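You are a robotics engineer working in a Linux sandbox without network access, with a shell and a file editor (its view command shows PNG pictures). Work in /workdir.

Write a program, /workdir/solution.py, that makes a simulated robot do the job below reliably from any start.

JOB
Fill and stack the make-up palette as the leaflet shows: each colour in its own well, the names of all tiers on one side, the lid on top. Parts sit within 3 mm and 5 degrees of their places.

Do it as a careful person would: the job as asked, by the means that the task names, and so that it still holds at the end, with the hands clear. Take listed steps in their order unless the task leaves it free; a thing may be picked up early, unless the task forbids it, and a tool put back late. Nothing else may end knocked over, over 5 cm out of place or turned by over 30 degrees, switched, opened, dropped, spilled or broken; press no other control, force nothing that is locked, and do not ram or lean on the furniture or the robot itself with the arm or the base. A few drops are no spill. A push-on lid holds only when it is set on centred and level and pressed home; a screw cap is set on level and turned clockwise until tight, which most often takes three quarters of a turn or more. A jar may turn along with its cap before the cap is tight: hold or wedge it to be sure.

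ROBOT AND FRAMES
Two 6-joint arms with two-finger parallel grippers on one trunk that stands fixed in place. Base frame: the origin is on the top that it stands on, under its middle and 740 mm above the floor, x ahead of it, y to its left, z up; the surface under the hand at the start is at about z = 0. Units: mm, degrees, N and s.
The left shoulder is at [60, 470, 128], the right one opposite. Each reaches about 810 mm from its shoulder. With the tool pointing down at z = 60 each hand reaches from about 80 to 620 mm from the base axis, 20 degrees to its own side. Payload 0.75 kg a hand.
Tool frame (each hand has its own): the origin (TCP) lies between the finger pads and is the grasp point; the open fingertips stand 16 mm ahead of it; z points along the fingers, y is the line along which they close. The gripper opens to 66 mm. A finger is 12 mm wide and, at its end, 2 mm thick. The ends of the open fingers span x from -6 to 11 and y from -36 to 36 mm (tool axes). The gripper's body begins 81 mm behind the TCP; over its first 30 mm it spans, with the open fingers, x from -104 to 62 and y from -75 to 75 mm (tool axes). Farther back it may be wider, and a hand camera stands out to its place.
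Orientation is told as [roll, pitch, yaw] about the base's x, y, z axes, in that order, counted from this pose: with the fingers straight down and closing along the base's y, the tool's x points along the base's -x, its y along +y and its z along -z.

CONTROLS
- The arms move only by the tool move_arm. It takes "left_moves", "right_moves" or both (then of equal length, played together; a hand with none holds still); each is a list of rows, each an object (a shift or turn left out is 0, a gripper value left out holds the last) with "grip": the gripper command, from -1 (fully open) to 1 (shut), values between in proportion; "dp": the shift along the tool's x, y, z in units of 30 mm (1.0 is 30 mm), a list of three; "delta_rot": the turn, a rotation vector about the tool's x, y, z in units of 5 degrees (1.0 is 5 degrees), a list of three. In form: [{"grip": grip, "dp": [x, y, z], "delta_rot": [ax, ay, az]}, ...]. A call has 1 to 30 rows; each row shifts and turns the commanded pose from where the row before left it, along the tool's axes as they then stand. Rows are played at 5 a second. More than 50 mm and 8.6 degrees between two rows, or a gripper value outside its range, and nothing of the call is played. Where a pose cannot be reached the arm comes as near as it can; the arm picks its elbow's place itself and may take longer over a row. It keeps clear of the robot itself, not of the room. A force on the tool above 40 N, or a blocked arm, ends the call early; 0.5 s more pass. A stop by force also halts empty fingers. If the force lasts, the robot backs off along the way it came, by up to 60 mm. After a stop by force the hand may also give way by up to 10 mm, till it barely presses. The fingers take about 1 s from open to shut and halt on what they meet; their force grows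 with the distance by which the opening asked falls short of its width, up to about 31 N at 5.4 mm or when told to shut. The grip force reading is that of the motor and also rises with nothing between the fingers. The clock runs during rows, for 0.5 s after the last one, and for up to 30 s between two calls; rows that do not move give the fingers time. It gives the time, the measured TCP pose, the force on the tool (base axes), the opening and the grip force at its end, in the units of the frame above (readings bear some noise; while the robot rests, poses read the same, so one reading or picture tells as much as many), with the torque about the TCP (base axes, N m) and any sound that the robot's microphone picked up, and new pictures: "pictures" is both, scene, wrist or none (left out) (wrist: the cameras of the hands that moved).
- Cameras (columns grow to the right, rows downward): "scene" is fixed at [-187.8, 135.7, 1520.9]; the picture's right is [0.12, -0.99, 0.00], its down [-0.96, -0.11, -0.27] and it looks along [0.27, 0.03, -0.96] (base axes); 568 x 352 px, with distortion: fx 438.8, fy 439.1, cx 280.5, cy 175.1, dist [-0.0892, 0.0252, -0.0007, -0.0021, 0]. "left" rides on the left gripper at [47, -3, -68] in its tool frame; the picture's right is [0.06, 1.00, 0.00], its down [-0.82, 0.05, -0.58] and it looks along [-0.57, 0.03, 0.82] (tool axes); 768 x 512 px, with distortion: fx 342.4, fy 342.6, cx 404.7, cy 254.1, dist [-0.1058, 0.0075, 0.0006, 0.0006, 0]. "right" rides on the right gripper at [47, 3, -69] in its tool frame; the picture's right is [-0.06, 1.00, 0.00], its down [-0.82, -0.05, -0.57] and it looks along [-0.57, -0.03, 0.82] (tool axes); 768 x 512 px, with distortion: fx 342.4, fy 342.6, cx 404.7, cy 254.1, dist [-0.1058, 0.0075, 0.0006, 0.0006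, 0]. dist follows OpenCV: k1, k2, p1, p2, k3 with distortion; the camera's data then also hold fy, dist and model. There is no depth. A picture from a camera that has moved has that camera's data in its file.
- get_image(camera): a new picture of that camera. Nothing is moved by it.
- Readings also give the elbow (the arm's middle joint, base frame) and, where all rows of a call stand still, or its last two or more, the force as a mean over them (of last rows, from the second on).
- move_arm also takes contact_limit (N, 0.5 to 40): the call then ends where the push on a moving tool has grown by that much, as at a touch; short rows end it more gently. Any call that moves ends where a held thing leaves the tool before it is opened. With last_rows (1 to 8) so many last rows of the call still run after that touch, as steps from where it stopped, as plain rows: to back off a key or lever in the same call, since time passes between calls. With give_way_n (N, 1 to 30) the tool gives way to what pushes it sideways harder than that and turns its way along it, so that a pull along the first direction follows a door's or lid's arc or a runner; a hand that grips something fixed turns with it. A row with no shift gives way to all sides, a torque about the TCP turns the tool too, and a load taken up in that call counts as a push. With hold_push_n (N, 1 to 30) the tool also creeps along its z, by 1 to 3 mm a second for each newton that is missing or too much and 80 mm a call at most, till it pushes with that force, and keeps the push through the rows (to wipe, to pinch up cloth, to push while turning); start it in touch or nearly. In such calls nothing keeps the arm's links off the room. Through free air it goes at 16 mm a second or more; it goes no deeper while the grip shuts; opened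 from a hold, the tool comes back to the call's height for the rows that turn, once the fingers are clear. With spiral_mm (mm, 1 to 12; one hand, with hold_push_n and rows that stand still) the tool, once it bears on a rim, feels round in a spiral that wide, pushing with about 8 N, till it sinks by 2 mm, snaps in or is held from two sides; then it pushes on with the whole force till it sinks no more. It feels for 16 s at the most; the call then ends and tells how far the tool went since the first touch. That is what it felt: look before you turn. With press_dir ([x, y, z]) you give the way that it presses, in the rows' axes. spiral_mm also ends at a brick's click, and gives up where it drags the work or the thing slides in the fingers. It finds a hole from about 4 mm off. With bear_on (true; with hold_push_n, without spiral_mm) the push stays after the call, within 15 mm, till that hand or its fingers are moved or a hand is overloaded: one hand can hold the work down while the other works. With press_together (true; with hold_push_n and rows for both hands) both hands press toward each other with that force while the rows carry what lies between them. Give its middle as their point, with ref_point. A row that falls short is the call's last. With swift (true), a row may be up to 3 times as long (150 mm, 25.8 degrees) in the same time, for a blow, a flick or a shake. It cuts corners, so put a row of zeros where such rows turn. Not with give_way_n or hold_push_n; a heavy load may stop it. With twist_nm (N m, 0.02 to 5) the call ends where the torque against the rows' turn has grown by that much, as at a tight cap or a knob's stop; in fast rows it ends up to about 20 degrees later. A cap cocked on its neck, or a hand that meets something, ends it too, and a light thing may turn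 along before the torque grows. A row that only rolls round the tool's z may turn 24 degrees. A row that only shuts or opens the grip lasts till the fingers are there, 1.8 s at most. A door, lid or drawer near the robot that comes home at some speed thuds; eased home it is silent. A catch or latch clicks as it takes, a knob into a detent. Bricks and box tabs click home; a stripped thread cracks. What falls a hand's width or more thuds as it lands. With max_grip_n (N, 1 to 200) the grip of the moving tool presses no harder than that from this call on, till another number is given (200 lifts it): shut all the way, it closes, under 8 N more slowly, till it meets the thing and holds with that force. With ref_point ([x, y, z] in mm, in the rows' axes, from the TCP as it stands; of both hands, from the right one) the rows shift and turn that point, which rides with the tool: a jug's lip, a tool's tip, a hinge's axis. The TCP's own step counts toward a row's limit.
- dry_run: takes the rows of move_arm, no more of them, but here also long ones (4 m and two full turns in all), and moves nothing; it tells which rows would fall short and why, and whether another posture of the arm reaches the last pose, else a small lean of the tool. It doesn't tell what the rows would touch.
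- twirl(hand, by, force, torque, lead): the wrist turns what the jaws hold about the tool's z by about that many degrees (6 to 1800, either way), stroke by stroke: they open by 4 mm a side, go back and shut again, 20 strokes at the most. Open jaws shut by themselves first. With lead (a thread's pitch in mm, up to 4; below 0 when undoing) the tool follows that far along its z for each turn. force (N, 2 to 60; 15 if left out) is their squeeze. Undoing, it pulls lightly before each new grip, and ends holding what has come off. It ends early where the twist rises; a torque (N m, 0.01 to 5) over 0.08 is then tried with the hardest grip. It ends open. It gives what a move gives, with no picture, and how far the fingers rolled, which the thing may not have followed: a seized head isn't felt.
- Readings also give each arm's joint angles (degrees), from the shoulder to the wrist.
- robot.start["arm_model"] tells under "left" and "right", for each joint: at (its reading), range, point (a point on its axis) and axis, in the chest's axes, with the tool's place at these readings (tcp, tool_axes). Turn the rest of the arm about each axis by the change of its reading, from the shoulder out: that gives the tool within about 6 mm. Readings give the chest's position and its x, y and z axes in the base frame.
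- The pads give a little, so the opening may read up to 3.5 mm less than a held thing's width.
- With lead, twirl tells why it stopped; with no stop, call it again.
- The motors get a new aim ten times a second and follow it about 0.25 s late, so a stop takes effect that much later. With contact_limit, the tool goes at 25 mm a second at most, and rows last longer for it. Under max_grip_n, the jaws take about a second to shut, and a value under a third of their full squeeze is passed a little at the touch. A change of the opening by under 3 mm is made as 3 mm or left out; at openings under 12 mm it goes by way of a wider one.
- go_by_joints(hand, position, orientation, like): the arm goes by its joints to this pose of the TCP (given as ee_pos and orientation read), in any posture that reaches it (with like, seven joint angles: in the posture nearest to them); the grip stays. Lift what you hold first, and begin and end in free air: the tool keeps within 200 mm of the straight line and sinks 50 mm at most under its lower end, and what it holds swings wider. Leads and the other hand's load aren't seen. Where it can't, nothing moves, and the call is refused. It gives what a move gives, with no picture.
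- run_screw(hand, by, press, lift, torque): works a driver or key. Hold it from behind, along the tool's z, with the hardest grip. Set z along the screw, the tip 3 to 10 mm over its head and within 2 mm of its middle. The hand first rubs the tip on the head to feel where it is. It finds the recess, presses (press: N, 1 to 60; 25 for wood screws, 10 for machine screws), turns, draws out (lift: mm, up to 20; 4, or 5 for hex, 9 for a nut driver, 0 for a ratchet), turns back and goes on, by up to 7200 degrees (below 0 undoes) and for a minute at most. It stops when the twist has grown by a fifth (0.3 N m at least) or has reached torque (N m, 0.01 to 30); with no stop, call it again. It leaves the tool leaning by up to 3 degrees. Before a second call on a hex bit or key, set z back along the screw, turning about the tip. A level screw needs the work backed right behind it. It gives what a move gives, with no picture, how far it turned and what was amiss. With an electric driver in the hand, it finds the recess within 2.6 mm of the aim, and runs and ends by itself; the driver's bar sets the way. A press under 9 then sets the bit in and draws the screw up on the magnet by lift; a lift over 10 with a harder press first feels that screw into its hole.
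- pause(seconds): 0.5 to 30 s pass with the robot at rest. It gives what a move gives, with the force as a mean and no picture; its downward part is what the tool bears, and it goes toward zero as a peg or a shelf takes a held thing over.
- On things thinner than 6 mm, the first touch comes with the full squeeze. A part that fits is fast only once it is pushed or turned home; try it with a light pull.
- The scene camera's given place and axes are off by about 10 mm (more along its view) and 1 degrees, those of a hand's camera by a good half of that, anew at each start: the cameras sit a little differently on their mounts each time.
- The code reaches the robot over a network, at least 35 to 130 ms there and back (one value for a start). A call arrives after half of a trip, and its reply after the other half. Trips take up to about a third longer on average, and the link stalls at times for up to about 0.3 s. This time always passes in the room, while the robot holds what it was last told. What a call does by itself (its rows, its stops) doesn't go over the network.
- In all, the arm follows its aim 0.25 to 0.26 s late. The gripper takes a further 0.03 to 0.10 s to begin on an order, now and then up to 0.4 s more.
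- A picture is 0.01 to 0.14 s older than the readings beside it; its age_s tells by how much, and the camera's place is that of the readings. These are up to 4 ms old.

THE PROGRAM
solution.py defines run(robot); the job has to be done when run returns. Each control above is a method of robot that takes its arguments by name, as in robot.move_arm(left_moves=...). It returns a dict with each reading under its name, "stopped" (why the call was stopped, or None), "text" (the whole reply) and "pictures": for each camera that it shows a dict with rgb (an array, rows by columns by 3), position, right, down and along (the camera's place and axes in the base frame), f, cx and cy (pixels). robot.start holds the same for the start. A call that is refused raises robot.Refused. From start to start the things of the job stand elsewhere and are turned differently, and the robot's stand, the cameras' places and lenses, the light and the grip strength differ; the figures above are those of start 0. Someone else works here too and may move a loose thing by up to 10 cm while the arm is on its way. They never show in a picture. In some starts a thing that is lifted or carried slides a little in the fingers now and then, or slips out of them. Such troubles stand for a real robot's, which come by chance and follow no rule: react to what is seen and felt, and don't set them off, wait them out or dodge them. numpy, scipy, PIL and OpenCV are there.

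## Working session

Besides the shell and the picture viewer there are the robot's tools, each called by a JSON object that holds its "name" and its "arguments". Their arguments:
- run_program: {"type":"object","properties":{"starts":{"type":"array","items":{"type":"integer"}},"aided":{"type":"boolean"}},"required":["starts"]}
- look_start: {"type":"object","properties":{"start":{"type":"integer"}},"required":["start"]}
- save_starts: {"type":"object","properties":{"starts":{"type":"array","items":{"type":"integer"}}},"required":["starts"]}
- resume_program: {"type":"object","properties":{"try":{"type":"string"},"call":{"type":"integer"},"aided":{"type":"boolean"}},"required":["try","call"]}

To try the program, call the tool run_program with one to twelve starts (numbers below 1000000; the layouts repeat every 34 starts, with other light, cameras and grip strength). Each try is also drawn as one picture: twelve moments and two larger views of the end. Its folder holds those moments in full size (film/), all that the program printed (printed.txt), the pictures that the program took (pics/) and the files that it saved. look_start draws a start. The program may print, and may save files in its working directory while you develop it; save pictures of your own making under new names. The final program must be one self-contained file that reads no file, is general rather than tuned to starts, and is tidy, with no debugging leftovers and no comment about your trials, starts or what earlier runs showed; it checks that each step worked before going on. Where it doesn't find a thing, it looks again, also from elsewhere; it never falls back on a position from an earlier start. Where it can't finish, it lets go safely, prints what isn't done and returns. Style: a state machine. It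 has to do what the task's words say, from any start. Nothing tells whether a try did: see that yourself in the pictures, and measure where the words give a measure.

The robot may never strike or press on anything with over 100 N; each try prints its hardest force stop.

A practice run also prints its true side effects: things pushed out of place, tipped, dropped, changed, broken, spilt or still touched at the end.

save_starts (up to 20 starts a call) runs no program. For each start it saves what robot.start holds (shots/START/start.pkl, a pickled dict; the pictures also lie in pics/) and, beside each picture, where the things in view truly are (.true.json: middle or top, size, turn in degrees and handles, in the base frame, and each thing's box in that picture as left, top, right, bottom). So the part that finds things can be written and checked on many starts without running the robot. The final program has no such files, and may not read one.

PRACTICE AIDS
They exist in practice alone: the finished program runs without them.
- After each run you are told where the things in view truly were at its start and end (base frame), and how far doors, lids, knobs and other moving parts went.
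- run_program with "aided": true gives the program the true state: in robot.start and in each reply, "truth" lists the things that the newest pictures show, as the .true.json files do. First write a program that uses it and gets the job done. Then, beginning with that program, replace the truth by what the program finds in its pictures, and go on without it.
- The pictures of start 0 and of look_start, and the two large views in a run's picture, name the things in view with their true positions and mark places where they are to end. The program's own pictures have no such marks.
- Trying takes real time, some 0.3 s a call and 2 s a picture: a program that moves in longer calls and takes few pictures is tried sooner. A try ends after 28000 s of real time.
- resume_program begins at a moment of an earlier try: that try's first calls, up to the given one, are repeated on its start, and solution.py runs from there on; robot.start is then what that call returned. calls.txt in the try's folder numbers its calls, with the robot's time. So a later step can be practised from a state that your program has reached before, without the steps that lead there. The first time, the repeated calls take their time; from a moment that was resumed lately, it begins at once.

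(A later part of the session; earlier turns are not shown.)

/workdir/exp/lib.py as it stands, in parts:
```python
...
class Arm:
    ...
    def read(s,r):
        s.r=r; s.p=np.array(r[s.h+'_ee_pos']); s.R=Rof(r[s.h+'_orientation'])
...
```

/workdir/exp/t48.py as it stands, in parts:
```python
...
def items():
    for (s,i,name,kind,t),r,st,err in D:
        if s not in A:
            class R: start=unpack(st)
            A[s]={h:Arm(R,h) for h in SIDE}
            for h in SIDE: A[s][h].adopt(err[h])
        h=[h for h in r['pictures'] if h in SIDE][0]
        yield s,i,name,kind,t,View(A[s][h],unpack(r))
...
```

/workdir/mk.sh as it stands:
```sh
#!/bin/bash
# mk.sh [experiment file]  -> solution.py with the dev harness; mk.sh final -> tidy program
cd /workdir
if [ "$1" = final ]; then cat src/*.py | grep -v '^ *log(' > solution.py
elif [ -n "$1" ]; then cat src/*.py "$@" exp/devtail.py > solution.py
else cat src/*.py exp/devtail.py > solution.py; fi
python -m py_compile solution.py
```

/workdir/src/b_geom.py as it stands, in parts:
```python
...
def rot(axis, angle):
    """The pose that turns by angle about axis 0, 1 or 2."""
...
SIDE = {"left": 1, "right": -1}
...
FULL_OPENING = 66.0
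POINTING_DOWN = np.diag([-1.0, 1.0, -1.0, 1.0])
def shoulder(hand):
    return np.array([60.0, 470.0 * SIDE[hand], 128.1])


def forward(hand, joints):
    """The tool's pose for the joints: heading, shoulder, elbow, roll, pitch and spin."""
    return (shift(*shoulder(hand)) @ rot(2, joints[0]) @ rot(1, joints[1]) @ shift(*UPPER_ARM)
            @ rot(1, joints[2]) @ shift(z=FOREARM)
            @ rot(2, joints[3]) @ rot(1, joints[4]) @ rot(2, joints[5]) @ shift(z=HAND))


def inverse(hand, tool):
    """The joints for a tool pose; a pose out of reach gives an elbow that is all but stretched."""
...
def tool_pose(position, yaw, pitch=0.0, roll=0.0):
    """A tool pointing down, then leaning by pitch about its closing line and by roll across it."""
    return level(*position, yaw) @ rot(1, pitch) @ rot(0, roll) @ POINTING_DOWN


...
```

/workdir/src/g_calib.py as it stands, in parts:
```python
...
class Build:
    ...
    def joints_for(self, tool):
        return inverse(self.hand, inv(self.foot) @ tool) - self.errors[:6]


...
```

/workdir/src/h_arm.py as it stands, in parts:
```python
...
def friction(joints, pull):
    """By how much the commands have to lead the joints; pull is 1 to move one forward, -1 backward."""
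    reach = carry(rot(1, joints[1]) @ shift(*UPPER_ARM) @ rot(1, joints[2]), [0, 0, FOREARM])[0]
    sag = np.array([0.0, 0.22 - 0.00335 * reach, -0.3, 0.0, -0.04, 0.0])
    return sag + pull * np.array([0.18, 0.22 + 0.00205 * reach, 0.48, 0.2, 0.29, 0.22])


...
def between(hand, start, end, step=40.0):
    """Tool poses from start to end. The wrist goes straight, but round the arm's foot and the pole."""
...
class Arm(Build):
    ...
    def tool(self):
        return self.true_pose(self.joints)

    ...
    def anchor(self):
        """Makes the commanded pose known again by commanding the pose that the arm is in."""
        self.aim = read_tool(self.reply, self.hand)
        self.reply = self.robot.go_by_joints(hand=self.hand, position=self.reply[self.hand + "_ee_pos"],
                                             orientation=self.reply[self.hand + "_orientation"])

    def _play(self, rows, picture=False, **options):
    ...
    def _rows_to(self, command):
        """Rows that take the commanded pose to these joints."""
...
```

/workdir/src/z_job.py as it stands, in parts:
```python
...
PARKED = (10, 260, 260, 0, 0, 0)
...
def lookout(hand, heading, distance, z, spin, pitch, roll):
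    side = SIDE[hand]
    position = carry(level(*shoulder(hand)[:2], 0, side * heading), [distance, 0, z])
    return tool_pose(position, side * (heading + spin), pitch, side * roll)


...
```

```bash
cd /workdir && cat runs/019_start3/out.txt
```

```text
320 still    err   0.6 dz  -0.4 dt 1.4 lead [-0.    0.91  0.52 -0.06 -0.63  0.32] dq [-0.   -0.01  0.1   0.   -0.09 -0.  ]
320 tiny     err   0.4 dz  -0.4 dt 1.4 lead [ 0.34  0.66  0.52 -0.41 -0.43  0.58] dq [ 0.02 -0.01  0.1   0.   -0.09  0.02]
320 same     err   0.2 dz  -0.3 dt 1.0 lead [-0.17  0.85  0.22 -0.22 -0.04  0.45] dq [ 0.02  0.04  0.01 -0.06  0.03  0.05]
320 samemax  err  -0.3 dz  -0.3 dt 0.9 lead [ 0.12  1.05  0.29 -0.16 -0.22  0.14] dq [ 0.04  0.04  0.01 -0.06  0.03  0.07]
320 small    err  -0.1 dz  -1.1 dt 1.1 lead [-0.1   0.85  0.41  0.02 -0.36 -0.16] dq [-0.03  0.03  0.2  -0.1  -0.28  0.02]
320 shut     err  -0.2 dz  -2.0 dt 1.6 lead [-0.04  0.88  0.32  0.1  -0.15 -0.38] dq [-0.02  0.32  0.06  0.03 -0.02 -0.33]
320 joints   err   0.5 dz  -1.1 dt 0.8 lead [ 0.14  1.01  0.28 -0.12 -0.12  0.22] dq [ 0.03  0.22 -0.02 -0.02  0.03  0.04]
320 still    err   1.3 dz  -0.3 dt 1.4 lead [ 0.2   0.65  0.59  0.06 -0.37 -0.08] dq [ 0.04  0.04  0.01 -0.06  0.03  0.07]
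320 tiny     err  -0.4 dz  -0.7 dt 1.4 lead [ 0.17  0.96  0.13 -0.32  0.12  0.3 ] dq [ 0.04  0.06  0.08 -0.06 -0.05  0.07]
320 same     err  -0.1 dz  -0.3 dt 0.9 lead [ 0.09  0.56  0.5   0.01 -0.33 -0.16] dq [ 0.01 -0.01  0.08  0.   -0.07  0.01]
320 samemax  err  -0.4 dz  -0.2 dt 0.9 lead [ 0.11  0.82  0.38 -0.11 -0.31  0.23] dq [ 0.01 -0.02  0.07  0.   -0.05  0.01]
320 small    err  -0.5 dz  -0.2 dt 1.1 lead [-0.06  0.94  0.21  0.31 -0.18 -0.18] dq [ 0.02  0.01  0.03  0.36  0.02 -0.26]
320 shut     err  -0.2 dz  -1.0 dt 1.6 lead [ 0.08  1.09 -0.05  0.13 -0.04 -0.24] dq [ 0.06  0.2  -0.03 -0.02  0.05 -0.13]
320 joints   err   0.8 dz  -0.6 dt 0.8 lead [ 0.33  0.82  0.49 -0.16 -0.49  0.66] dq [ 0.06  0.12 -0.02  0.   -0.1   0.16]
540 still    err  -1.4 dz  -0.5 dt 1.4 lead [-0.17  1.21  0.22  0.18 -0.37  0.12] dq [-0.02 -0.02  0.13 -0.   -0.11 -0.02]
540 tiny     err  -2.1 dz   0.2 dt 1.4 lead [ 0.22 -1.09  0.36 -0.01 -0.29  0.14] dq [ 0.01 -0.05  0.04  0.    0.    0.01]
540 same     err  -3.1 dz  -0.1 dt 1.0 lead [-0.24  1.1  -0.05  0.02 -0.08 -0.11] dq [-0.01  0.01  0.   -0.   -0.01 -0.01]
540 samemax  err  -1.1 dz  -0.1 dt 1.0 lead [ 0.03 -0.09  0.78  0.1  -0.55 -0.  ] dq [ 0.01 -0.02  0.05  0.   -0.03  0.01]
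540 small    err  -0.9 dz  -4.4 dt 1.3 lead [ 0.05  1.05  0.63  0.   -0.61  0.04] dq [-0.    0.02  0.81 -0.   -0.83  0.  ]
540 shut     err  -0.5 dz  -0.8 dt 1.5 lead [ 0.02  1.3   0.22 -0.13 -0.2  -0.11] dq [ 0.01 -0.01  0.18 -0.14 -0.13  0.02]
540 joints   err   0.7 dz  -0.2 dt 0.7 lead [ 0.14  0.71  0.61 -0.03 -0.47 -0.15] dq [ 0.    0.04 -0.04  0.   -0.    0.  ]
540 still    err  -0.4 dz  -0.5 dt 1.4 lead [-0.06  1.43  0.   -0.01  0.06  0.19] dq [-0.01  0.1  -0.09  0.04  0.12 -0.02]
540 tiny     err  -0.6 dz  -2.2 dt 1.3 lead [-0.1   1.52 -0.4   0.23  0.24 -0.06] dq [-0.01  0.37 -0.25 -0.06  0.19  0.  ]
540 same     err  -0.7 dz  -0.4 dt 0.9 lead [ 0.04  1.13  0.3   0.02 -0.16 -0.06] dq [ 0.01 -0.01  0.09  0.   -0.08  0.01]
540 samemax  err  -1.4 dz  -0.0 dt 0.9 lead [ 0.12  1.04  0.06 -0.04  0.04 -0.13] dq [ 0.01  0.02 -0.03 -0.    0.01 -0.09]
540 small    err   2.2 dz  -2.6 dt 1.1 lead [-0.05  0.67  0.63  0.03 -0.42  0.19] dq [ 0.01 -0.    0.51 -0.05 -0.42  0.01]
540 shut     err   0.3 dz  -1.2 dt 1.5 lead [-0.25  1.09  0.66  0.05 -0.36 -0.08] dq [-0.11  0.1   0.05 -0.   -0.15 -0.21]
540 joints   err  -2.7 dz  -0.2 dt 0.8 lead [ 0.    1.22 -0.07  0.08  0.07 -0.26] dq [ 0.02  0.    0.03 -0.   -0.04  0.02]
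560 still    err  -0.4 dz   0.4 dt 1.3 lead [-0.11 -0.72 -0.52 -0.06  0.35 -0.07] dq [ 0.01 -0.14  0.19 -0.04 -0.18  0.01]
560 tiny     err   0.8 dz   0.1 dt 1.3 lead [ 0.13  0.87 -0.14  0.03  0.14 -0.1 ] dq [ 0.02  0.04 -0.09 -0.    0.05  0.02]
560 same     err   2.0 dz  -0.1 dt 0.9 lead [ 0.09 -0.24  0.04  0.04  0.02 -0.11] dq [ 0.01 -0.02  0.06 -0.   -0.04  0.01]
560 samemax  err   0.2 dz   0.1 dt 0.9 lead [ 0.07 -1.38  0.58  0.05 -0.38 -0.28] dq [ 0.01 -0.06  0.09 -0.   -0.03  0.01]
560 small    err   0.2 dz  -3.5 dt 1.2 lead [-0.17  1.21  0.42  0.17 -0.22 -0.2 ] dq [-0.05 -0.11  0.88  0.12 -0.58 -0.15]
560 shut     err   2.1 dz   0.4 dt 1.6 lead [ 0.12 -1.    0.25  0.01 -0.12  0.02] dq [ 0.04 -0.07  0.06 -0.09 -0.04  0.05]
560 joints   err  -0.1 dz  -0.0 dt 0.7 lead [ 0.07 -1.47  0.8  -0.05 -0.57  0.26] dq [-0.   -0.18  0.33 -0.09 -0.2   0.  ]
560 still    err   0.2 dz   0.3 dt 1.3 lead [ 0.08 -1.24  0.4  -0.23 -0.39  0.02] dq [ 0.01 -0.03 -0.   -0.    0.03  0.01]
560 tiny     err   1.7 dz  -1.0 dt 1.4 lead [ 0.35  1.13  0.39  0.09 -0.07  0.05] dq [ 0.02 -0.02  0.22  0.04 -0.07  0.02]
560 same     err  -5.7 dz  -0.3 dt 0.9 lead [-0.09  1.48 -0.17 -0.09  0.22  0.02] dq [-0.02  0.14 -0.21  0.04  0.2  -0.02]
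560 samemax  err  -2.9 dz  -0.4 dt 0.9 lead [ 0.02  1.23  0.41 -0.08 -0.3  -0.07] dq [ 0.02  0.06 -0.04 -0.05  0.06  0.02]
560 small    err  -5.5 dz  -0.3 dt 1.1 lead [-0.09  1.54 -0.37  0.13  0.41  0.13] dq [-0.11  0.09 -0.11  0.09  0.07 -0.11]
560 shut     err  -1.0 dz   0.3 dt 1.6 lead [ 0.23  0.37 -0.39  0.03  0.39 -0.08] dq [ 0.17  0.11 -0.26 -0.1   0.32  0.08]
560 joints   err  -0.4 dz  -0.1 dt 0.8 lead [-0.13  0.03 -0.13 -0.02  0.27  0.36] dq [-0.01 -0.02  0.06 -0.   -0.04  0.09]
```

```bash
cd /workdir && for s in 3 8; do grep -B12 -A1 "does not go down" runs/017_start$s/out.txt | cut -c1-170; echo ======; done
```

```text
  gripped 29.2 [0.64 0.13 2.42] [ 0.08 -0.18  0.05] q 0.75
LIFT pink blush [call 45]
ALIGN pink blush [call 46]
  held [ 0.07 -0.1   0.13] [-0.38 -0.33 -0.09] slid 0.4 q 0.75 opening 29.2
  sight base [223.38 117.55  -0.42] -5.0 moved [ 0.01 -1.04  0.34] tilt 0.0 q 0.73 True
LOWER pink blush [call 47]
  at 14 miss 0.33 [ 0.01  0.31 -0.22]
  at 11 miss 2.27 [ 1.21  1.59 -0.93]
  at 10 miss 0.8 [-0.59  0.1  -0.03]
  at 9 miss 0.39 [-0.3  -0.21  0.08]
  short 2.5176051803499107
  down [ 0.19 -1.13  3.47] tips 3.5 F [-0.7, 2.4, 12.8]
pink blush: it does not go down
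LIFT pink blush [call 54]
======
  gripped 29.4 [1.5  0.03 1.65] [-0.37 -0.02 -0.03] q 0.78
LIFT beige blush [call 81]
ALIGN beige blush [call 82]
  held [0.04 0.06 0.4 ] [ 0.35 -0.5   0.06] slid 0.7 q 0.78 opening 29.4
  sight base [284.05  30.89  -0.84] 84.6 moved [ 0.11  0.1  -0.08] tilt 0.0 q 0.72 True
LOWER beige blush [call 83]
  at 14 miss 1.18 [ 0.92  0.56 -1.1 ]
  at 11 miss 0.94 [ 0.61 -0.64 -1.35]
  at 10 miss 2.15 [-1.98  0.33 -1.25]
  at 9 miss 0.45 [0.23 0.15 1.17]
  short 3.6025348588029047
  down [ 1.18 -0.94  3.85] tips 4.2 F [0.5, -2.8, 10.9]
beige blush: it does not go down
LIFT beige blush [call 90]
--
GRASP cream pan [call 139]
  at grasp [ 0.41 -0.16  0.01]
  gripped 25.8 [ 0.34 -0.1   0.23] [-0.55 -0.12 -0.18] q 0.64
LIFT cream pan [call 143]
ALIGN cream pan [call 144]
  held [-1.81 -0.01  1.38] [-3.54  1.54 -0.01] slid 2.9 q 0.56 opening 25.8
  sight pink tier [284.8   31.39  15.27] 84.7 moved [ 0.41 -0.48  0.33] tilt 0.0 q 0.64 True
LOWER cream pan [call 145]
  at 14 miss 1.15 [-0.85 -0.7  -1.43]
  at 11 miss 0.39 [-0.25  0.3  -0.83]
  short 3.591917806481156
  down [-0.44 -0.18  4.75] tips 3.3 F [-2.0, -2.5, 7.1]
cream pan: it does not go down
LIFT cream pan [call 150]
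--
ALIGN orange pan [call 184]
  held [-0.56  0.04  0.72] [ 0.27  0.73 -0.  ] slid 1.1 q 0.72 opening 25.8
  sight pink tier [283.82  30.19  15.82] 84.8 moved [0.6  0.1  0.16] tilt 0.0 q 0.68 True
LOWER orange pan [call 185]
  at 14 miss 0.84 [ 0.06 -0.8  -0.05]
  at 11 miss 1.05 [-0.85 -0.35  0.04]
  at 10 miss 2.07 [ 1.65  0.91 -1.91]
  at 9 miss 1.92 [-1.46  0.85 -0.7 ]
  at 8.5 miss 0.87 [ 0.64  0.31 -0.12]
  at 8 miss 1.35 [-0.71 -1.02  0.88]
  short 3.1172053517620952
  down [-0.82 -1.8   3.88] tips 4.0 F [0.9, 0.2, 8.8]
orange pan: it does not go down
LIFT orange pan [call 194]
--
GRASP silver pan [call 266]
  at grasp [-0.65 -0.11 -1.16]
  gripped 26.0 [ 0.39 -0.08  2.22] [ 0.14  0.17 -0.17] q 0.72
LIFT silver pan [call 270]
ALIGN silver pan [call 271]
  held [ 0.29 -0.23 -0.11] [-0.51 -0.88  0.  ] slid 0.5 q 0.64 opening 26.0
  sight teal tier [284.52  30.83  31.15] 84.8 moved [ 0.32 -0.15 -0.03] tilt 0.0 q 0.68 True
LOWER silver pan [call 272]
  at 14 miss 0.67 [ 0.13  0.57 -0.73]
  at 11 miss 0.72 [ 0.51  0.42 -1.39]
  short 3.461024922310756
  down [ 0.67 -0.14  4.02] tips 3.7 F [2.5, -2.4, 2.4]
silver pan: it does not go down
LIFT silver pan [call 277]
======
```

```bash
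cd /workdir && cat > exp/t59.py <<'E'
exec(open('/workdir/exp/base.py').read())
for z in (12,45,80):
    for d in (160,220,280,340,400,450,490,520,545,565,580):
        T=lambda h,lean=0,back=0: tool_pose(shoulder('left')*[1,1,0]+[d-back,0,z+h],0,lean)
        q=inverse('left',T(0))
        print(z,d,'q',q[[1,2,4]].round(0),'straight',(q-inverse('left',T(24)))[[1,2,4]],'lean',(q-inverse('left',T(24,-1)))[[1,2,4]],'back',(q-inverse('left',T(24,0,3)))[[1,2,4]])
E
python3 exp/t59.py
```

```text
12 160 q [-20. 157.  43.] straight [ 5.24  2.44 -7.68] lean [ 6.08  1.87 -6.94] back [ 5.97  1.95 -7.91]
12 220 q [ -8. 146.  42.] straight [ 4.33  1.97 -6.3 ] lean [ 4.99  1.32 -5.31] back [ 4.91  1.41 -6.32]
12 280 q [  2. 134.  44.] straight [ 3.59  1.68 -5.27] lean [ 4.17  0.97 -4.14] back [ 4.09  1.07 -5.16]
12 340 q [ 11. 121.  48.] straight [ 3.01  1.51 -4.52] lean [ 3.56  0.73 -3.29] back [ 3.48  0.84 -4.33]
12 400 q [ 20. 107.  54.] straight [ 2.55  1.44 -3.98] lean [ 3.1   0.57 -2.66] back [ 3.02  0.69 -3.71]
12 450 q [28. 93. 59.] straight [ 2.21  1.45 -3.66] lean [ 2.79  0.46 -2.25] back [ 2.72  0.6  -3.31]
12 490 q [35. 81. 64.] straight [ 1.95  1.53 -3.48] lean [ 2.59  0.39 -1.98] back [ 2.5   0.55 -3.06]
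12 520 q [40. 71. 69.] straight [ 1.73  1.68 -3.41] lean [ 2.46  0.35 -1.81] back [ 2.36  0.54 -2.9 ]
12 545 q [46. 60. 74.] straight [ 1.5   1.93 -3.42] lean [ 2.35  0.33 -1.68] back [ 2.24  0.55 -2.79]
12 565 q [51. 50. 79.] straight [ 1.21  2.33 -3.55] lean [ 2.27  0.33 -1.59] back [ 2.12  0.6  -2.73]
12 580 q [56. 41. 83.] straight [ 0.8   3.06 -3.85] lean [ 2.19  0.35 -1.54] back [ 2.01  0.72 -2.72]
45 160 q [-27. 153.  54.] straight [ 3.84  3.02 -6.86] lean [ 4.71  2.49 -6.2 ] back [ 4.59  2.57 -7.16]
45 220 q [-14. 143.  51.] straight [ 3.47  2.52 -5.99] lean [ 4.17  1.91 -5.08] back [ 4.07  2.   -6.07]
45 280 q [ -3. 131.  52.] straight [ 3.   2.2 -5.2] lean [ 3.61  1.51 -4.12] back [ 3.53  1.61 -5.14]
45 340 q [  7. 119.  55.] straight [ 2.56  2.01 -4.57] lean [ 3.14  1.24 -3.38] back [ 3.06  1.35 -4.41]
45 400 q [ 16. 104.  59.] straight [ 2.17  1.93 -4.1 ] lean [ 2.75  1.06 -2.81] back [ 2.67  1.18 -3.85]
45 450 q [25. 91. 64.] straight [ 1.86  1.96 -3.82] lean [ 2.47  0.97 -2.44] back [ 2.39  1.11 -3.5 ]
45 490 q [32. 79. 69.] straight [ 1.59  2.1  -3.69] lean [ 2.27  0.94 -2.2 ] back [ 2.18  1.1  -3.28]
45 520 q [38. 68. 74.] straight [ 1.34  2.33 -3.67] lean [ 2.11  0.96 -2.07] back [ 2.01  1.15 -3.16]
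45 545 q [44. 58. 79.] straight [ 1.04  2.73 -3.77] lean [ 1.96  1.04 -2.  ] back [ 1.84  1.27 -3.11]
45 565 q [49. 47. 84.] straight [ 0.6   3.46 -4.06] lean [ 1.79  1.22 -2.01] back [ 1.63  1.52 -3.16]
45 580 q [55. 36. 89.] straight [-0.24  5.05 -4.81] lean [ 1.53  1.63 -2.16] back [ 1.3   2.08 -3.38]
80 160 q [-32. 149.  63.] straight [ 2.57  3.5  -6.08] lean [ 3.42  3.02 -5.44] back [ 3.31  3.09 -6.4 ]
80 220 q [-19. 139.  60.] straight [ 2.58  3.04 -5.62] lean [ 3.3   2.45 -4.75] back [ 3.2   2.54 -5.74]
80 280 q [ -7. 128.  59.] straight [ 2.35  2.71 -5.06] lean [ 2.99  2.04 -4.04] back [ 2.91  2.14 -5.05]
80 340 q [  3. 116.  61.] straight [ 2.06  2.52 -4.57] lean [ 2.66  1.76 -3.42] back [ 2.58  1.87 -4.45]
80 400 q [ 13. 102.  65.] straight [ 1.74  2.45 -4.19] lean [ 2.35  1.58 -2.93] back [ 2.27  1.7  -3.97]
80 450 q [22. 88. 70.] straight [ 1.45  2.53 -3.98] lean [ 2.1   1.52 -2.62] back [ 2.01  1.66 -3.67]
80 490 q [30. 76. 75.] straight [ 1.17  2.75 -3.92] lean [ 1.89  1.55 -2.44] back [ 1.79  1.72 -3.51]
80 520 q [36. 65. 79.] straight [ 0.86  3.12 -3.99] lean [ 1.7   1.67 -2.36] back [ 1.58  1.87 -3.45]
80 545 q [42. 53. 84.] straight [ 0.43  3.81 -4.24] lean [ 1.47  1.93 -2.39] back [ 1.32  2.19 -3.51]
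80 565 q [49. 42. 90.] straight [-0.38  5.3  -4.92] lean [ 1.09  2.52 -2.62] back [ 0.9  2.9 -3.8]
80 580 q [56. 28. 96.] straight [-3.79 12.09 -8.3 ] lean [-0.09  4.8  -3.72] back [-0.54  5.7  -5.16]
```

```bash
cd /workdir && cat > exp/e22.py <<'E'
class Arm2(Arm):
    offset=np.zeros(6)
    def go(self,*poses,step=40.0,picture=False,opening=None,alpha=0.5,**options):
        rows,joints,pull=[],self.joints,np.zeros(6)
        for start,end in zip((self.tool,*poses),poses):
            for pose in between(self.hand,start,end,step):
                before,joints=joints,self.joints_for(pose)
                pull=np.clip(pull+6*(joints-before),-1,1)
                rows+=self._rows_to(joints+friction(joints,pull)+self.offset)
        if opening is not None: rows[0]["grip"]=1-2*opening/FULL_OPENING
        view=self._play(rows+[{}]*3,picture,**options)
        self.offset=self.offset+alpha*(joints-self.joints)*(np.abs(pull)>0.99)
        return view
    def jump(self,pose,alpha=0.5):
        joints=self.joints_for(pose); pull=np.clip(6*(joints-self.joints),-1,1)
        self.aim=forward(self.hand,joints+friction(joints,pull)+self.offset)
        o=Rotation.from_matrix((self.aim@POINTING_DOWN)[:3,:3]).as_euler('xyz',degrees=True)
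        self.reply=self.robot.go_by_joints(hand=self.hand,position=self.aim[:3,3].tolist(),orientation=o.tolist(),like=self.reply[self.hand+'_joint angles'])
        self.offset=self.offset+alpha*(joints-self.joints)*(np.abs(pull)>0.99)
    def grip(self,opening,force=200,picture=False):
        joints=self.joints
        return self._play(self._rows_to(joints+friction(joints,0)+self.offset)+[{"grip":1-2*opening/FULL_OPENING},{}],picture,max_grip_n=force)
def run(robot):
    arms=[Arm2(robot,h) for h in SIDE]
    for a in arms: a.anchor(); a.go(lookout(a.hand,*PARKED))
    a=arms[0]; rng=np.random.default_rng(int(robot.start['left_ee_pos'][0]))
    for dist in (300,450,520,555):
        for rep in range(6):
          for mode in ('rows','joints'):
            hd=-50+rng.uniform(-8,8); dd=dist+rng.uniform(-8,8); spin=rng.uniform(-90,90)
            T=lambda z: lookout('left',hd,dd,z,spin,0,0)
            a.go(T(125),opening=45); E=[]
            for z in (100,80,60):
                (a.go if mode=='rows' else a.jump)(T(z)); e=(a.tool[:3,3]-T(z)[:3,3])@rot(2,hd)[:3,:3]; E.append(e)
            z=a.tool[:3,3]; a.grip(20,12)
            print(dist,'%-7s'%mode,*E,(a.tool[:3,3]-z)@rot(2,hd)[:3,:3],a.offset)
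E
./mk.sh exp/e22.py
```

```text
(no output)
```

{"name": "run_program", "arguments": {"starts": [3,6], "aided": true}}

```text
start 3: the program ran to its end; ended at 415 s after 244 calls; force stops 0; side effects: none; picture: runs/020_start3/film.png
truly, at the start (base frame, mm): palette base middle [221.0, 118.0, 11.0], turned -5.0 degrees; pink blush pan middle [350.0, 35.0, 5.0], turned 27.0 degrees; beige blush pan middle [425.0, 81.0, 5.0], turned -172.0 degrees; orange blush pan middle [501.0, 333.0, 5.0], turned -143.0 degrees; pink palette tier middle [258.0, 502.0, 11.0], turned -75.0 degrees; yellow eyeshadow pan middle [648.0, -108.0, 6.0], turned -7.0 degrees; orange eyeshadow pan middle [265.0, 217.0, 6.0], turned 107.0 degrees; red eyeshadow pan middle [403.0, -202.0, 6.0], turned 69.0 degrees; brown eyeshadow pan middle [237.0, 355.0, 6.0], turned -171.0 degrees; teal palette tier middle [355.0, 410.0, 11.0], turned -90.0 degrees; silver eyeshadow pan middle [554.0, -157.0, 6.0], turned -122.0 degrees; green eyeshadow pan middle [137.0, 223.0, 6.0], turned 128.0 degrees; blue eyeshadow pan middle [567.0, -102.0, 6.0], turned -54.0 degrees; purple eyeshadow pan middle [454.0, 184.0, 6.0], turned 168.0 degrees; black eyeshadow pan middle [504.0, 116.0, 6.0], turned -41.0 degrees; white palette tier middle [175.0, -177.0, 11.0], turned 145.0 degrees
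truly, at the end (base frame, mm): palette base middle [221.0, 118.0, 11.0], turned -5.0 degrees; pink blush pan middle [350.0, 35.0, 5.0], turned 27.0 degrees; beige blush pan middle [425.0, 81.0, 5.0], turned -172.0 degrees; orange blush pan middle [501.0, 333.0, 5.0], turned -143.0 degrees; pink palette tier middle [258.0, 502.0, 11.0], turned -75.0 degrees; cream eyeshadow pan middle [477.0, 473.0, 6.0], turned 172.0 degrees; yellow eyeshadow pan middle [648.0, -108.0, 6.0], turned -7.0 degrees; orange eyeshadow pan middle [265.0, 217.0, 6.0], turned 107.0 degrees; red eyeshadow pan middle [403.0, -202.0, 6.0], turned 69.0 degrees; brown eyeshadow pan middle [237.0, 355.0, 6.0], turned -171.0 degrees; teal palette tier middle [355.0, 410.0, 11.0], turned -90.0 degrees; silver eyeshadow pan middle [554.0, -157.0, 6.0], turned -122.0 degrees; green eyeshadow pan middle [137.0, 223.0, 6.0], turned 128.0 degrees; blue eyeshadow pan middle [567.0, -102.0, 6.0], turned -54.0 degrees; purple eyeshadow pan middle [454.0, 184.0, 6.0], turned 168.0 degrees; black eyeshadow pan middle [504.0, 116.0, 6.0], turned -41.0 degrees
calls 244 real 198
0.11  1.7 ] [ 0.36 -0.36  0.2 ] [ 0.06 -0.09 -0.19 -0.09  0.1  -0.12]
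555 joints  [ 0.12 -1.01  2.4 ] [-0.25 -0.34 -0.2 ] [ 0.    0.47 -0.6 ] [ 0.08 -0.06 -0.7 ] [ 0.03 -0.06 -0.09 -0.04  0.07 -0.12]

start 6: the program ran to its end; ended at 421 s after 244 calls; force stops 0; side effects: none; picture: runs/020_start6/film.png
truly, at the start (base frame, mm): palette base middle [197.0, -57.0, 11.0], turned -132.0 degrees; pink blush pan middle [347.0, -42.0, 5.0], turned 74.0 degrees; beige blush pan middle [483.0, 2.0, 5.0], turned -1.0 degrees; orange blush pan middle [367.0, -131.0, 5.0], turned 98.0 degrees; pink palette tier middle [178.0, 222.0, 11.0], turned 119.0 degrees; cream eyeshadow pan middle [465.0, 284.0, 6.0], turned 64.0 degrees; yellow eyeshadow pan middle [280.0, -231.0, 6.0], turned -57.0 degrees; orange eyeshadow pan middle [344.0, 378.0, 6.0], turned 42.0 degrees; red eyeshadow pan middle [498.0, -182.0, 6.0], turned -80.0 degrees; brown eyeshadow pan middle [409.0, 68.0, 6.0], turned 42.0 degrees; teal palette tier middle [376.0, 195.0, 11.0], turned -175.0 degrees; silver eyeshadow pan middle [406.0, 6.0, 6.0], turned 120.0 degrees; green eyeshadow pan middle [420.0, 124.0, 6.0], turned 136.0 degrees; blue eyeshadow pan middle [348.0, -212.0, 6.0], turned 164.0 degrees; purple eyeshadow pan middle [551.0, 261.0, 6.0], turned -45.0 degrees; black eyeshadow pan middle [354.0, 122.0, 6.0], turned 133.0 degrees
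truly, at the end (base frame, mm): palette base middle [197.0, -57.0, 11.0], turned -132.0 degrees; pink blush pan middle [347.0, -42.0, 5.0], turned 74.0 degrees; beige blush pan middle [483.0, 2.0, 5.0], turned -1.0 degrees; orange blush pan middle [367.0, -131.0, 5.0], turned 98.0 degrees; pink palette tier middle [178.0, 222.0, 11.0], turned 119.0 degrees; cream eyeshadow pan middle [465.0, 284.0, 6.0], turned 64.0 degrees; yellow eyeshadow pan middle [280.0, -231.0, 6.0], turned -57.0 degrees; orange eyeshadow pan middle [344.0, 378.0, 6.0], turned 42.0 degrees; red eyeshadow pan middle [498.0, -182.0, 6.0], turned -80.0 degrees; brown eyeshadow pan middle [409.0, 68.0, 6.0], turned 42.0 degrees; teal palette tier middle [376.0, 195.0, 11.0], turned -175.0 degrees; silver eyeshadow pan middle [406.0, 6.0, 6.0], turned 120.0 degrees; green eyeshadow pan middle [420.0, 124.0, 6.0], turned 136.0 degrees; blue eyeshadow pan middle [348.0, -212.0, 6.0], turned 164.0 degrees; purple eyeshadow pan middle [551.0, 261.0, 6.0], turned -45.0 degrees; black eyeshadow pan middle [354.0, 122.0, 6.0], turned 133.0 degrees
calls 244 real 200
   0.18 -0.4 ] [-0.21  0.07 -1.4 ] [ 0.01 -0.16 -0.29  0.04  0.13  0.08]
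555 joints  [0.58 0.09 3.7 ] [-0.34 -0.01 -0.1 ] [-0.28  0.07 -1.2 ] [-0.14 -0.03  1.4 ] [-0.01 -0.23  0.16  0.04 -0.06  0.12]
```

```bash
cd /workdir && cat > exp/s22.py <<'E'
import sys,glob,re,numpy as np,collections
np.set_printoptions(precision=2,suppress=True,linewidth=200)
R=collections.defaultdict(list)
for f in glob.glob(f'/workdir/runs/{sys.argv[1]}*/out.txt'):
    for l in open(f):
        v=re.findall(r'\[(.*?)\]',l)
        if len(v)>=5 and l[0].isdigit(): R[tuple(l.split()[:2])].append(np.array([x.split() for x in v[:4]],float))
        else: print(l.rstrip()[:150])
for k,x in R.items():
    x=np.array(x); rms=lambda a:np.sqrt((a**2).mean(0)); print(k,len(x),'first',rms(x[:,0]),'later',rms(x[:,1:3].reshape(-1,3)),'mean',x[:,1:3].mean((0,1)),'grip',rms(x[:,3]),x[:,3].mean(0))
E
python3 exp/s22.py 020; head -12 runs/020_start3/out.txt
```

```text
('300', 'rows') 12 first [0.64 0.68 1.83] later [0.78 0.59 0.86] mean [ 0.   -0.01 -0.24] grip [0.21 0.43 0.13] [ 0.03 -0.15  0.02]
('300', 'joints') 12 first [0.67 0.48 0.68] later [0.37 0.43 0.46] mean [ 0.1   0.02 -0.15] grip [0.28 0.25 0.55] [ 0.14 -0.01 -0.47]
('450', 'rows') 12 first [0.84 0.33 2.96] later [0.75 0.45 1.01] mean [ 0.04 -0.06 -0.41] grip [0.36 0.68 0.36] [-0.16 -0.53  0.14]
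('450', 'joints') 12 first [0.57 0.45 0.73] later [0.31 0.5  0.5 ] mean [-0.03  0.03 -0.34] grip [0.41 0.36 0.42] [-0.2  -0.16 -0.27]
('520', 'rows') 12 first [1.04 0.49 2.71] later [0.49 0.58 1.26] mean [-0.06  0.04 -0.3 ] grip [0.46 0.53 0.45] [0.08 0.08 0.19]
('520', 'joints') 12 first [0.4  0.91 1.35] later [0.27 0.59 0.77] mean [-0.08  0.29 -0.3 ] grip [0.44 0.46 0.98] [-0.03  0.03 -0.7 ]
('555', 'rows') 12 first [0.92 0.73 2.09] later [1.01 0.36 2.59] mean [-0.32 -0.04 -1.17] grip [0.48 0.48 0.96] [-0.13 -0.01  0.1 ]
('555', 'joints') 12 first [0.77 0.72 2.68] later [0.44 0.54 1.95] mean [-0.07  0.26 -0.62] grip [0.46 0.31 1.39] [-0.22  0.12 -0.72]
300 rows    [-0.04 -0.09 -0.1 ] [-0.11 -0.02 -0.1 ] [-0.25 -0.17  0.1 ] [ 0.08 -0.21 -0.1 ] [-0.09  0.1  -0.08  0.   -0.04 -0.17]
300 joints  [ 0.1  -0.08  0.1 ] [-0.18 -0.13 -0.3 ] [-0.18 -0.13 -0.3 ] [ 0.05 -0.28 -0.4 ] [-0.06  0.14 -0.11  0.    0.05 -0.08]
300 rows    [-0.21  0.37 -1.8 ] [-0.39 -0.46 -0.5 ] [-0.03 -0.45 -0.2 ] [-0.3  -0.28  0.3 ] [-0.05  0.01 -0.18 -0.06  0.15  0.  ]
300 joints  [-0.08  0.47  0.1 ] [ 0.61 -0.12  0.3 ] [ 0.25 -0.32  0.5 ] [-0.   -0.14 -1.  ] [-0.08 -0.02  0.09 -0.   -0.14  0.06]
300 rows    [-1.06  0.16 -3.3 ] [-0.28  0.18  0.5 ] [-0.15  0.34  0.3 ] [0.19 0.24 0.  ] [-0.07 -0.06 -0.13 -0.    0.08 -0.12]
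300 joints  [ 0.46 -0.89  0.3 ] [ 0.18 -0.43 -0.5 ] [ 0.2  -0.57 -0.2 ] [ 0.14  0.02 -0.2 ] [-0.09 -0.16  0.13 -0.   -0.18 -0.04]
300 rows    [-0.09  0.06 -2.1 ] [-0.09 -0.08 -0.3 ] [-0.36 -0.37 -0.2 ] [ 0.07  0.07 -0.  ] [ 0.06 -0.09 -0.15 -0.    0.2   0.13]
300 joints  [0.1  0.29 0.3 ] [0.11 0.01 0.4 ] [-0.16 -0.15 -0.3 ] [-0.02  0.28 -0.6 ] [ 0.02 -0.08  0.08 -0.   -0.15 -0.08]
300 rows    [-0.13  0.22 -1.4 ] [ 0.08  0.16 -1.2 ] [0.29 0.24 0.1 ] [-0.07  0.07  0.  ] [-0.09 -0.07 -0.06 -0.    0.18 -0.29]
300 joints  [-0.71 -0.04  0.4 ] [ 0.13 -0.22 -0.2 ] [ 0.1  -0.08  0.2 ] [-0.02 -0.22 -0.3 ] [-0.03  0.07 -0.04 -0.    0.07 -0.24]
300 rows    [ 0.16 -0.47 -0.6 ] [-1.03  0.28 -2.  ] [-0.55  0.43 -0.1 ] [ 0.  -0.  -0.1] [-0.09  0.01 -0.18 -0.    0.04  0.03]
300 joints  [ 0.06 -0.14 -0.1 ] [ 0.5  -0.21 -0.4 ] [ 0.36 -0.23  0.2 ] [-0.08  0.06 -1.  ] [-0.06  0.03 -0.04 -0.   -0.01 -0.01]
```

```bash
cd /workdir && cat > exp/e23.py <<'E'
class Arm2(Arm):
    offset=np.zeros(6)
    def go(self,*poses,step=40.0,picture=False,opening=None,alpha=0.3,ease=(),**options):
        rows,joints,pull=[],self.joints,np.zeros(6)
        path=[self.joints_for(pose) for start,end in zip((self.tool,*poses),poses) for pose in between(self.hand,start,end,step)]
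        last=([joints]+path)[-2]
        path[-1:-1]=[path[-1]+share*(last-path[-1]) for share in ease]
        for goal in path:
            pull=np.clip(pull+6*(goal-joints),-1,1); joints=goal
            rows+=self._rows_to(joints+friction(joints,pull)+self.offset)
        if opening is not None: rows[0]["grip"]=1-2*opening/FULL_OPENING
        view=self._play(rows+[{}]*3,picture,**options)
        self.offset=self.offset+alpha*(joints-self.joints)*(np.abs(pull)>0.99)
        return view
    def jump(self,pose,alpha=0.3):
        joints=self.joints_for(pose); pull=np.clip(6*(joints-self.joints),-1,1)
        self.aim=forward(self.hand,joints+friction(joints,pull)+self.offset)
        o=Rotation.from_matrix((self.aim@POINTING_DOWN)[:3,:3]).as_euler('xyz',degrees=True)
        self.reply=self.robot.go_by_joints(hand=self.hand,position=self.aim[:3,3].tolist(),orientation=o.tolist(),like=self.reply[self.hand+'_joint angles'])
        self.offset=self.offset+alpha*(joints-self.joints)*(np.abs(pull)>0.99)
    def grip(self,opening,force=200,picture=False):
        joints=self.joints
        return self._play(self._rows_to(joints+friction(joints,0)+self.offset)+[{"grip":1-2*opening/FULL_OPENING},{}],picture,max_grip_n=force)
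def run(robot):
    arms=[Arm2(robot,h) for h in SIDE]
    for a in arms: a.anchor(); a.go(lookout(a.hand,*PARKED))
    a=arms[0]; rng=np.random.default_rng(int(robot.start['left_ee_pos'][0]))
    modes={'rows':a.go,'ease':lambda p:a.go(p,ease=(0.5,0.2,0.06)),'slow':lambda p:a.go(p,ease=(0.7,0.45,0.3,0.2,0.12,0.07,0.03)),'joints':a.jump}
    for dist in (300,450,530):
        for mode,f in modes.items():
          for rep in range(5):
            hd=-50+rng.uniform(-8,8); dd=dist+rng.uniform(-8,8); spin=rng.uniform(-90,90)
            T=lambda z: lookout('left',hd,dd,z,spin,0,0)
            a.go(T(125),opening=45,alpha=0); E=[]
            for z in (100,80,60):
                t=a.reply['time_s']; f(T(z)); e=(a.tool[:3,3]-T(z)[:3,3])@rot(2,hd)[:3,:3]; E.append(e)
            t=a.reply['time_s']-t; z=a.tool[:3,3]; a.grip(20,12)
            print(dist,'%-7s'%mode,*E,(a.tool[:3,3]-z)@rot(2,hd)[:3,:3],a.offset,round(t,1))
E
./mk.sh exp/e23.py
```

```text
(no output)
```

{"name": "run_program", "arguments": {"starts": [3,6], "aided": true}}

```text
start 3: the program ran to its end; ended at 629 s after 304 calls; force stops 0; side effects: none; picture: runs/021_start3/film.png
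truly, at the start (base frame, mm): palette base middle [221.0, 118.0, 11.0], turned -5.0 degrees; pink blush pan middle [350.0, 35.0, 5.0], turned 27.0 degrees; beige blush pan middle [425.0, 81.0, 5.0], turned -172.0 degrees; orange blush pan middle [501.0, 333.0, 5.0], turned -143.0 degrees; pink palette tier middle [258.0, 502.0, 11.0], turned -75.0 degrees; yellow eyeshadow pan middle [648.0, -108.0, 6.0], turned -7.0 degrees; orange eyeshadow pan middle [265.0, 217.0, 6.0], turned 107.0 degrees; red eyeshadow pan middle [403.0, -202.0, 6.0], turned 69.0 degrees; brown eyeshadow pan middle [237.0, 355.0, 6.0], turned -171.0 degrees; teal palette tier middle [355.0, 410.0, 11.0], turned -90.0 degrees; silver eyeshadow pan middle [554.0, -157.0, 6.0], turned -122.0 degrees; green eyeshadow pan middle [137.0, 223.0, 6.0], turned 128.0 degrees; blue eyeshadow pan middle [567.0, -102.0, 6.0], turned -54.0 degrees; purple eyeshadow pan middle [454.0, 184.0, 6.0], turned 168.0 degrees; black eyeshadow pan middle [504.0, 116.0, 6.0], turned -41.0 degrees; white palette tier middle [175.0, -177.0, 11.0], turned 145.0 degrees
truly, at the end (base frame, mm): palette base middle [221.0, 118.0, 11.0], turned -5.0 degrees; pink blush pan middle [257.0, 35.0, 5.0], turned 30.0 degrees; beige blush pan middle [425.0, 81.0, 5.0], turned -172.0 degrees; orange blush pan middle [501.0, 333.0, 5.0], turned -143.0 degrees; pink palette tier middle [258.0, 502.0, 11.0], turned -75.0 degrees; cream eyeshadow pan middle [477.0, 473.0, 6.0], turned 172.0 degrees; yellow eyeshadow pan middle [648.0, -108.0, 6.0], turned -7.0 degrees; orange eyeshadow pan middle [265.0, 217.0, 6.0], turned 107.0 degrees; red eyeshadow pan middle [403.0, -202.0, 6.0], turned 69.0 degrees; brown eyeshadow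 pan middle [237.0, 355.0, 6.0], turned -171.0 degrees; teal palette tier middle [355.0, 410.0, 11.0], turned -90.0 degrees; silver eyeshadow pan middle [554.0, -157.0, 6.0], turned -122.0 degrees; green eyeshadow pan middle [137.0, 223.0, 6.0], turned 128.0 degrees; blue eyeshadow pan middle [567.0, -102.0, 6.0], turned -54.0 degrees; purple eyeshadow pan middle [454.0, 184.0, 6.0], turned 168.0 degrees; white palette tier middle [175.0, -177.0, 11.0], turned 145.0 degrees
calls 304 real 320
  ] [-0.72 -0.01 -0.6 ] [-0.04 -0.13  0.03 -0.14 -0.01 -0.12] 0.9
530 joints  [-0.03 -0.65  0.2 ] [-0.19 -0.38  0.  ] [-0.51  0.02 -0.3 ] [-0.28 -0.81 -1.  ] [-0.04 -0.06 -0.1  -0.14  0.07 -0.11] 0.9

start 6: the program ran to its end; ended at 642 s after 304 calls; force stops 0; side effects: none; picture: runs/021_start6/film.png
truly, at the start (base frame, mm): palette base middle [197.0, -57.0, 11.0], turned -132.0 degrees; pink blush pan middle [347.0, -42.0, 5.0], turned 74.0 degrees; beige blush pan middle [483.0, 2.0, 5.0], turned -1.0 degrees; orange blush pan middle [367.0, -131.0, 5.0], turned 98.0 degrees; pink palette tier middle [178.0, 222.0, 11.0], turned 119.0 degrees; cream eyeshadow pan middle [465.0, 284.0, 6.0], turned 64.0 degrees; yellow eyeshadow pan middle [280.0, -231.0, 6.0], turned -57.0 degrees; orange eyeshadow pan middle [344.0, 378.0, 6.0], turned 42.0 degrees; red eyeshadow pan middle [498.0, -182.0, 6.0], turned -80.0 degrees; brown eyeshadow pan middle [409.0, 68.0, 6.0], turned 42.0 degrees; teal palette tier middle [376.0, 195.0, 11.0], turned -175.0 degrees; silver eyeshadow pan middle [406.0, 6.0, 6.0], turned 120.0 degrees; green eyeshadow pan middle [420.0, 124.0, 6.0], turned 136.0 degrees; blue eyeshadow pan middle [348.0, -212.0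, 6.0], turned 164.0 degrees; purple eyeshadow pan middle [551.0, 261.0, 6.0], turned -45.0 degrees; black eyeshadow pan middle [354.0, 122.0, 6.0], turned 133.0 degrees
truly, at the end (base frame, mm): palette base middle [197.0, -57.0, 11.0], turned -132.0 degrees; pink blush pan middle [347.0, -42.0, 5.0], turned 74.0 degrees; beige blush pan middle [483.0, 2.0, 5.0], turned -1.0 degrees; orange blush pan middle [367.0, -131.0, 5.0], turned 98.0 degrees; pink palette tier middle [178.0, 222.0, 11.0], turned 119.0 degrees; yellow eyeshadow pan middle [280.0, -231.0, 6.0], turned -57.0 degrees; orange eyeshadow pan middle [344.0, 378.0, 6.0], turned 42.0 degrees; red eyeshadow pan middle [498.0, -182.0, 6.0], turned -80.0 degrees; brown eyeshadow pan middle [409.0, 68.0, 6.0], turned 42.0 degrees; teal palette tier middle [376.0, 195.0, 11.0], turned -175.0 degrees; silver eyeshadow pan middle [406.0, 6.0, 6.0], turned 120.0 degrees; green eyeshadow pan middle [420.0, 124.0, 6.0], turned 136.0 degrees; blue eyeshadow pan middle [348.0, -212.0, 6.0], turned 164.0 degrees; purple eyeshadow pan middle [551.0, 261.0, 6.0], turned -45.0 degrees; black eyeshadow pan middle [354.0, 122.0, 6.0], turned 133.0 degrees; white palette tier middle [204.0, -317.0, 11.0], turned -86.0 degrees
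calls 304 real 330
-0.2 ] [0.64 0.05 4.1 ] [ 0.   -0.07 -0.12  0.05  0.1   0.01] 0.9
530 joints  [-0.07  0.14  0.6 ] [-0.23 -0.57  0.  ] [ 0.49 -0.16  0.4 ] [-0.49  0.23 -0.1 ] [ 0.   -0.12  0.03  0.05 -0.06 -0.02] 0.8
```

```bash
cd /workdir && python3 exp/s22.py 021; awk 'NR%5==0' runs/021_start3/out.txt
```

```text
('300', 'rows') 10 first [0.71 1.33 1.16] later [0.69 0.59 0.57] mean [ 0.23  0.07 -0.18] grip [0.35 0.34 0.09] [-0.05  0.2   0.06]
('300', 'ease') 10 first [0.69 0.44 0.68] later [0.43 0.47 0.68] mean [-0.   -0.21  0.04] grip [0.23 0.64 0.18] [-0.05  0.06 -0.  ]
('300', 'slow') 10 first [0.72 0.37 0.71] later [0.4  0.38 0.58] mean [ 0.05  0.08 -0.15] grip [0.25 0.34 0.13] [0.13 0.16 0.11]
('300', 'joints') 10 first [0.62 0.33 0.72] later [0.48 0.34 0.49] mean [-0.22  0.05  0.09] grip [0.54 0.44 0.72] [-0.03 -0.29 -0.65]
('450', 'rows') 10 first [0.99 0.73 0.77] later [0.99 0.42 0.86] mean [ 0.07  0.19 -0.44] grip [0.52 0.37 0.29] [-0.18  0.09  0.01]
('450', 'ease') 10 first [0.67 0.73 0.84] later [0.56 0.63 0.75] mean [-0.07 -0.03  0.12] grip [0.42 0.4  0.22] [-0.25  0.    0.14]
('450', 'slow') 10 first [0.36 0.65 0.58] later [0.58 0.53 0.63] mean [ 0.11  0.01 -0.09] grip [0.21 0.54 0.2 ] [-0.02 -0.31  0.11]
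('450', 'joints') 10 first [0.29 0.65 0.7 ] later [0.38 0.43 0.34] mean [-0.17 -0.12  0.03] grip [0.49 0.27 0.77] [-0.27 -0.05 -0.63]
('530', 'rows') 10 first [0.64 0.9  1.66] later [0.59 0.43 1.05] mean [0.08 0.07 0.05] grip [0.45 0.25 1.22] [ 0.22 -0.03  0.35]
('530', 'ease') 10 first [0.41 0.65 1.1 ] later [0.72 0.41 1.09] mean [-0.08  0.02  0.  ] grip [0.42 0.27 0.54] [-0.17  0.09  0.15]
('530', 'slow') 10 first [0.48 0.67 1.69] later [0.55 0.46 0.82] mean [-0.03 -0.35 -0.07] grip [0.17 0.32 0.82] [-0.06  0.1   0.39]
('530', 'joints') 10 first [0.33 0.63 0.95] later [0.32 0.47 0.65] mean [-0.11 -0.21  0.2 ] grip [0.42 0.34 1.4 ] [-0.16 -0.1   0.05]
300 rows    [ 0.54 -0.08  0.1 ] [ 0.13 -0.27  0.8 ] [-0.21 -0.38  0.  ] [ 0.22 -0.05  0.  ] [-0.02 -0.07 -0.13  0.    0.2  -0.03] 1.3
300 ease    [-0.5  -0.65  0.2 ] [-0.09 -0.56  0.2 ] [ 0.41 -0.52  0.1 ] [0.05 0.08 0.2 ] [ 0.09 -0.12 -0.16  0.    0.25  0.15] 1.9
300 slow    [0.63 0.32 0.  ] [-0.14  0.6  -0.1 ] [ 0.66  0.54 -0.2 ] [0.03 0.58 0.1 ] [ 0.09 -0.32 -0.05  0.    0.26  0.03] 2.7
300 joints  [-0.21 -0.09  0.7 ] [-0.3   0.26 -0.  ] [ 0.05  0.35 -0.4 ] [ 0.27  0.3  -0.5 ] [ 0.09 -0.05  0.07 -0.1  -0.18 -0.11] 0.8
450 rows    [0.91 0.59 0.9 ] [ 0.49 -0.12  1.2 ] [ 0.56 -0.05  0.4 ] [-0.   -0.28  0.3 ] [ 0.07 -0.04 -0.09 -0.07  0.04 -0.06] 1.4
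450 ease    [0.18 0.71 0.6 ] [0.25 0.64 0.3 ] [ 0.53  0.63 -0.4 ] [-0.57  0.01  0.2 ] [ 0.03 -0.13 -0.1   0.02  0.23 -0.18] 2.0
450 slow    [-0.71  1.26 -0.4 ] [ 0.11  0.38 -0.4 ] [-0.08  0.02 -0.5 ] [ 0.08 -0.21  0.1 ] [-0.05 -0.08 -0.22 -0.06  0.38 -0.1 ] 2.8
450 joints  [-0.03 -0.7   0.7 ] [-0.17 -0.83 -0.5 ] [-0.59 -0.54 -0.1 ] [-0.21 -0.06 -0.4 ] [-0.05 -0.1   0.02 -0.1  -0.08 -0.04] 0.9
530 rows    [ 0.   -0.48 -0.4 ] [-0.23 -0.29  0.2 ] [ 0.27 -0.31  0.1 ] [ 0.23 -0.19 -0.1 ] [-0.04 -0.24  0.07 -0.14 -0.02 -0.11] 1.4
530 ease    [-0.06 -0.31  1.3 ] [-1.34 -0.27 -3.4 ] [ 0.15 -0.22  1.6 ] [-0.06 -0.08 -0.4 ] [-0.04 -0.28  0.08 -0.14 -0.12 -0.03] 2.0
530 slow    [-0.05 -0.83 -1.7 ] [-0.11 -0.91 -0.2 ] [-0.14 -0.63 -0.1 ] [0.12 0.16 0.2 ] [-0.04 -0.24 -0.15 -0.16  0.13 -0.04] 2.8
530 joints  [-0.03 -0.65  0.2 ] [-0.19 -0.38  0.  ] [-0.51  0.02 -0.3 ] [-0.28 -0.81 -1.  ] [-0.04 -0.06 -0.1  -0.14  0.07 -0.11] 0.9
```

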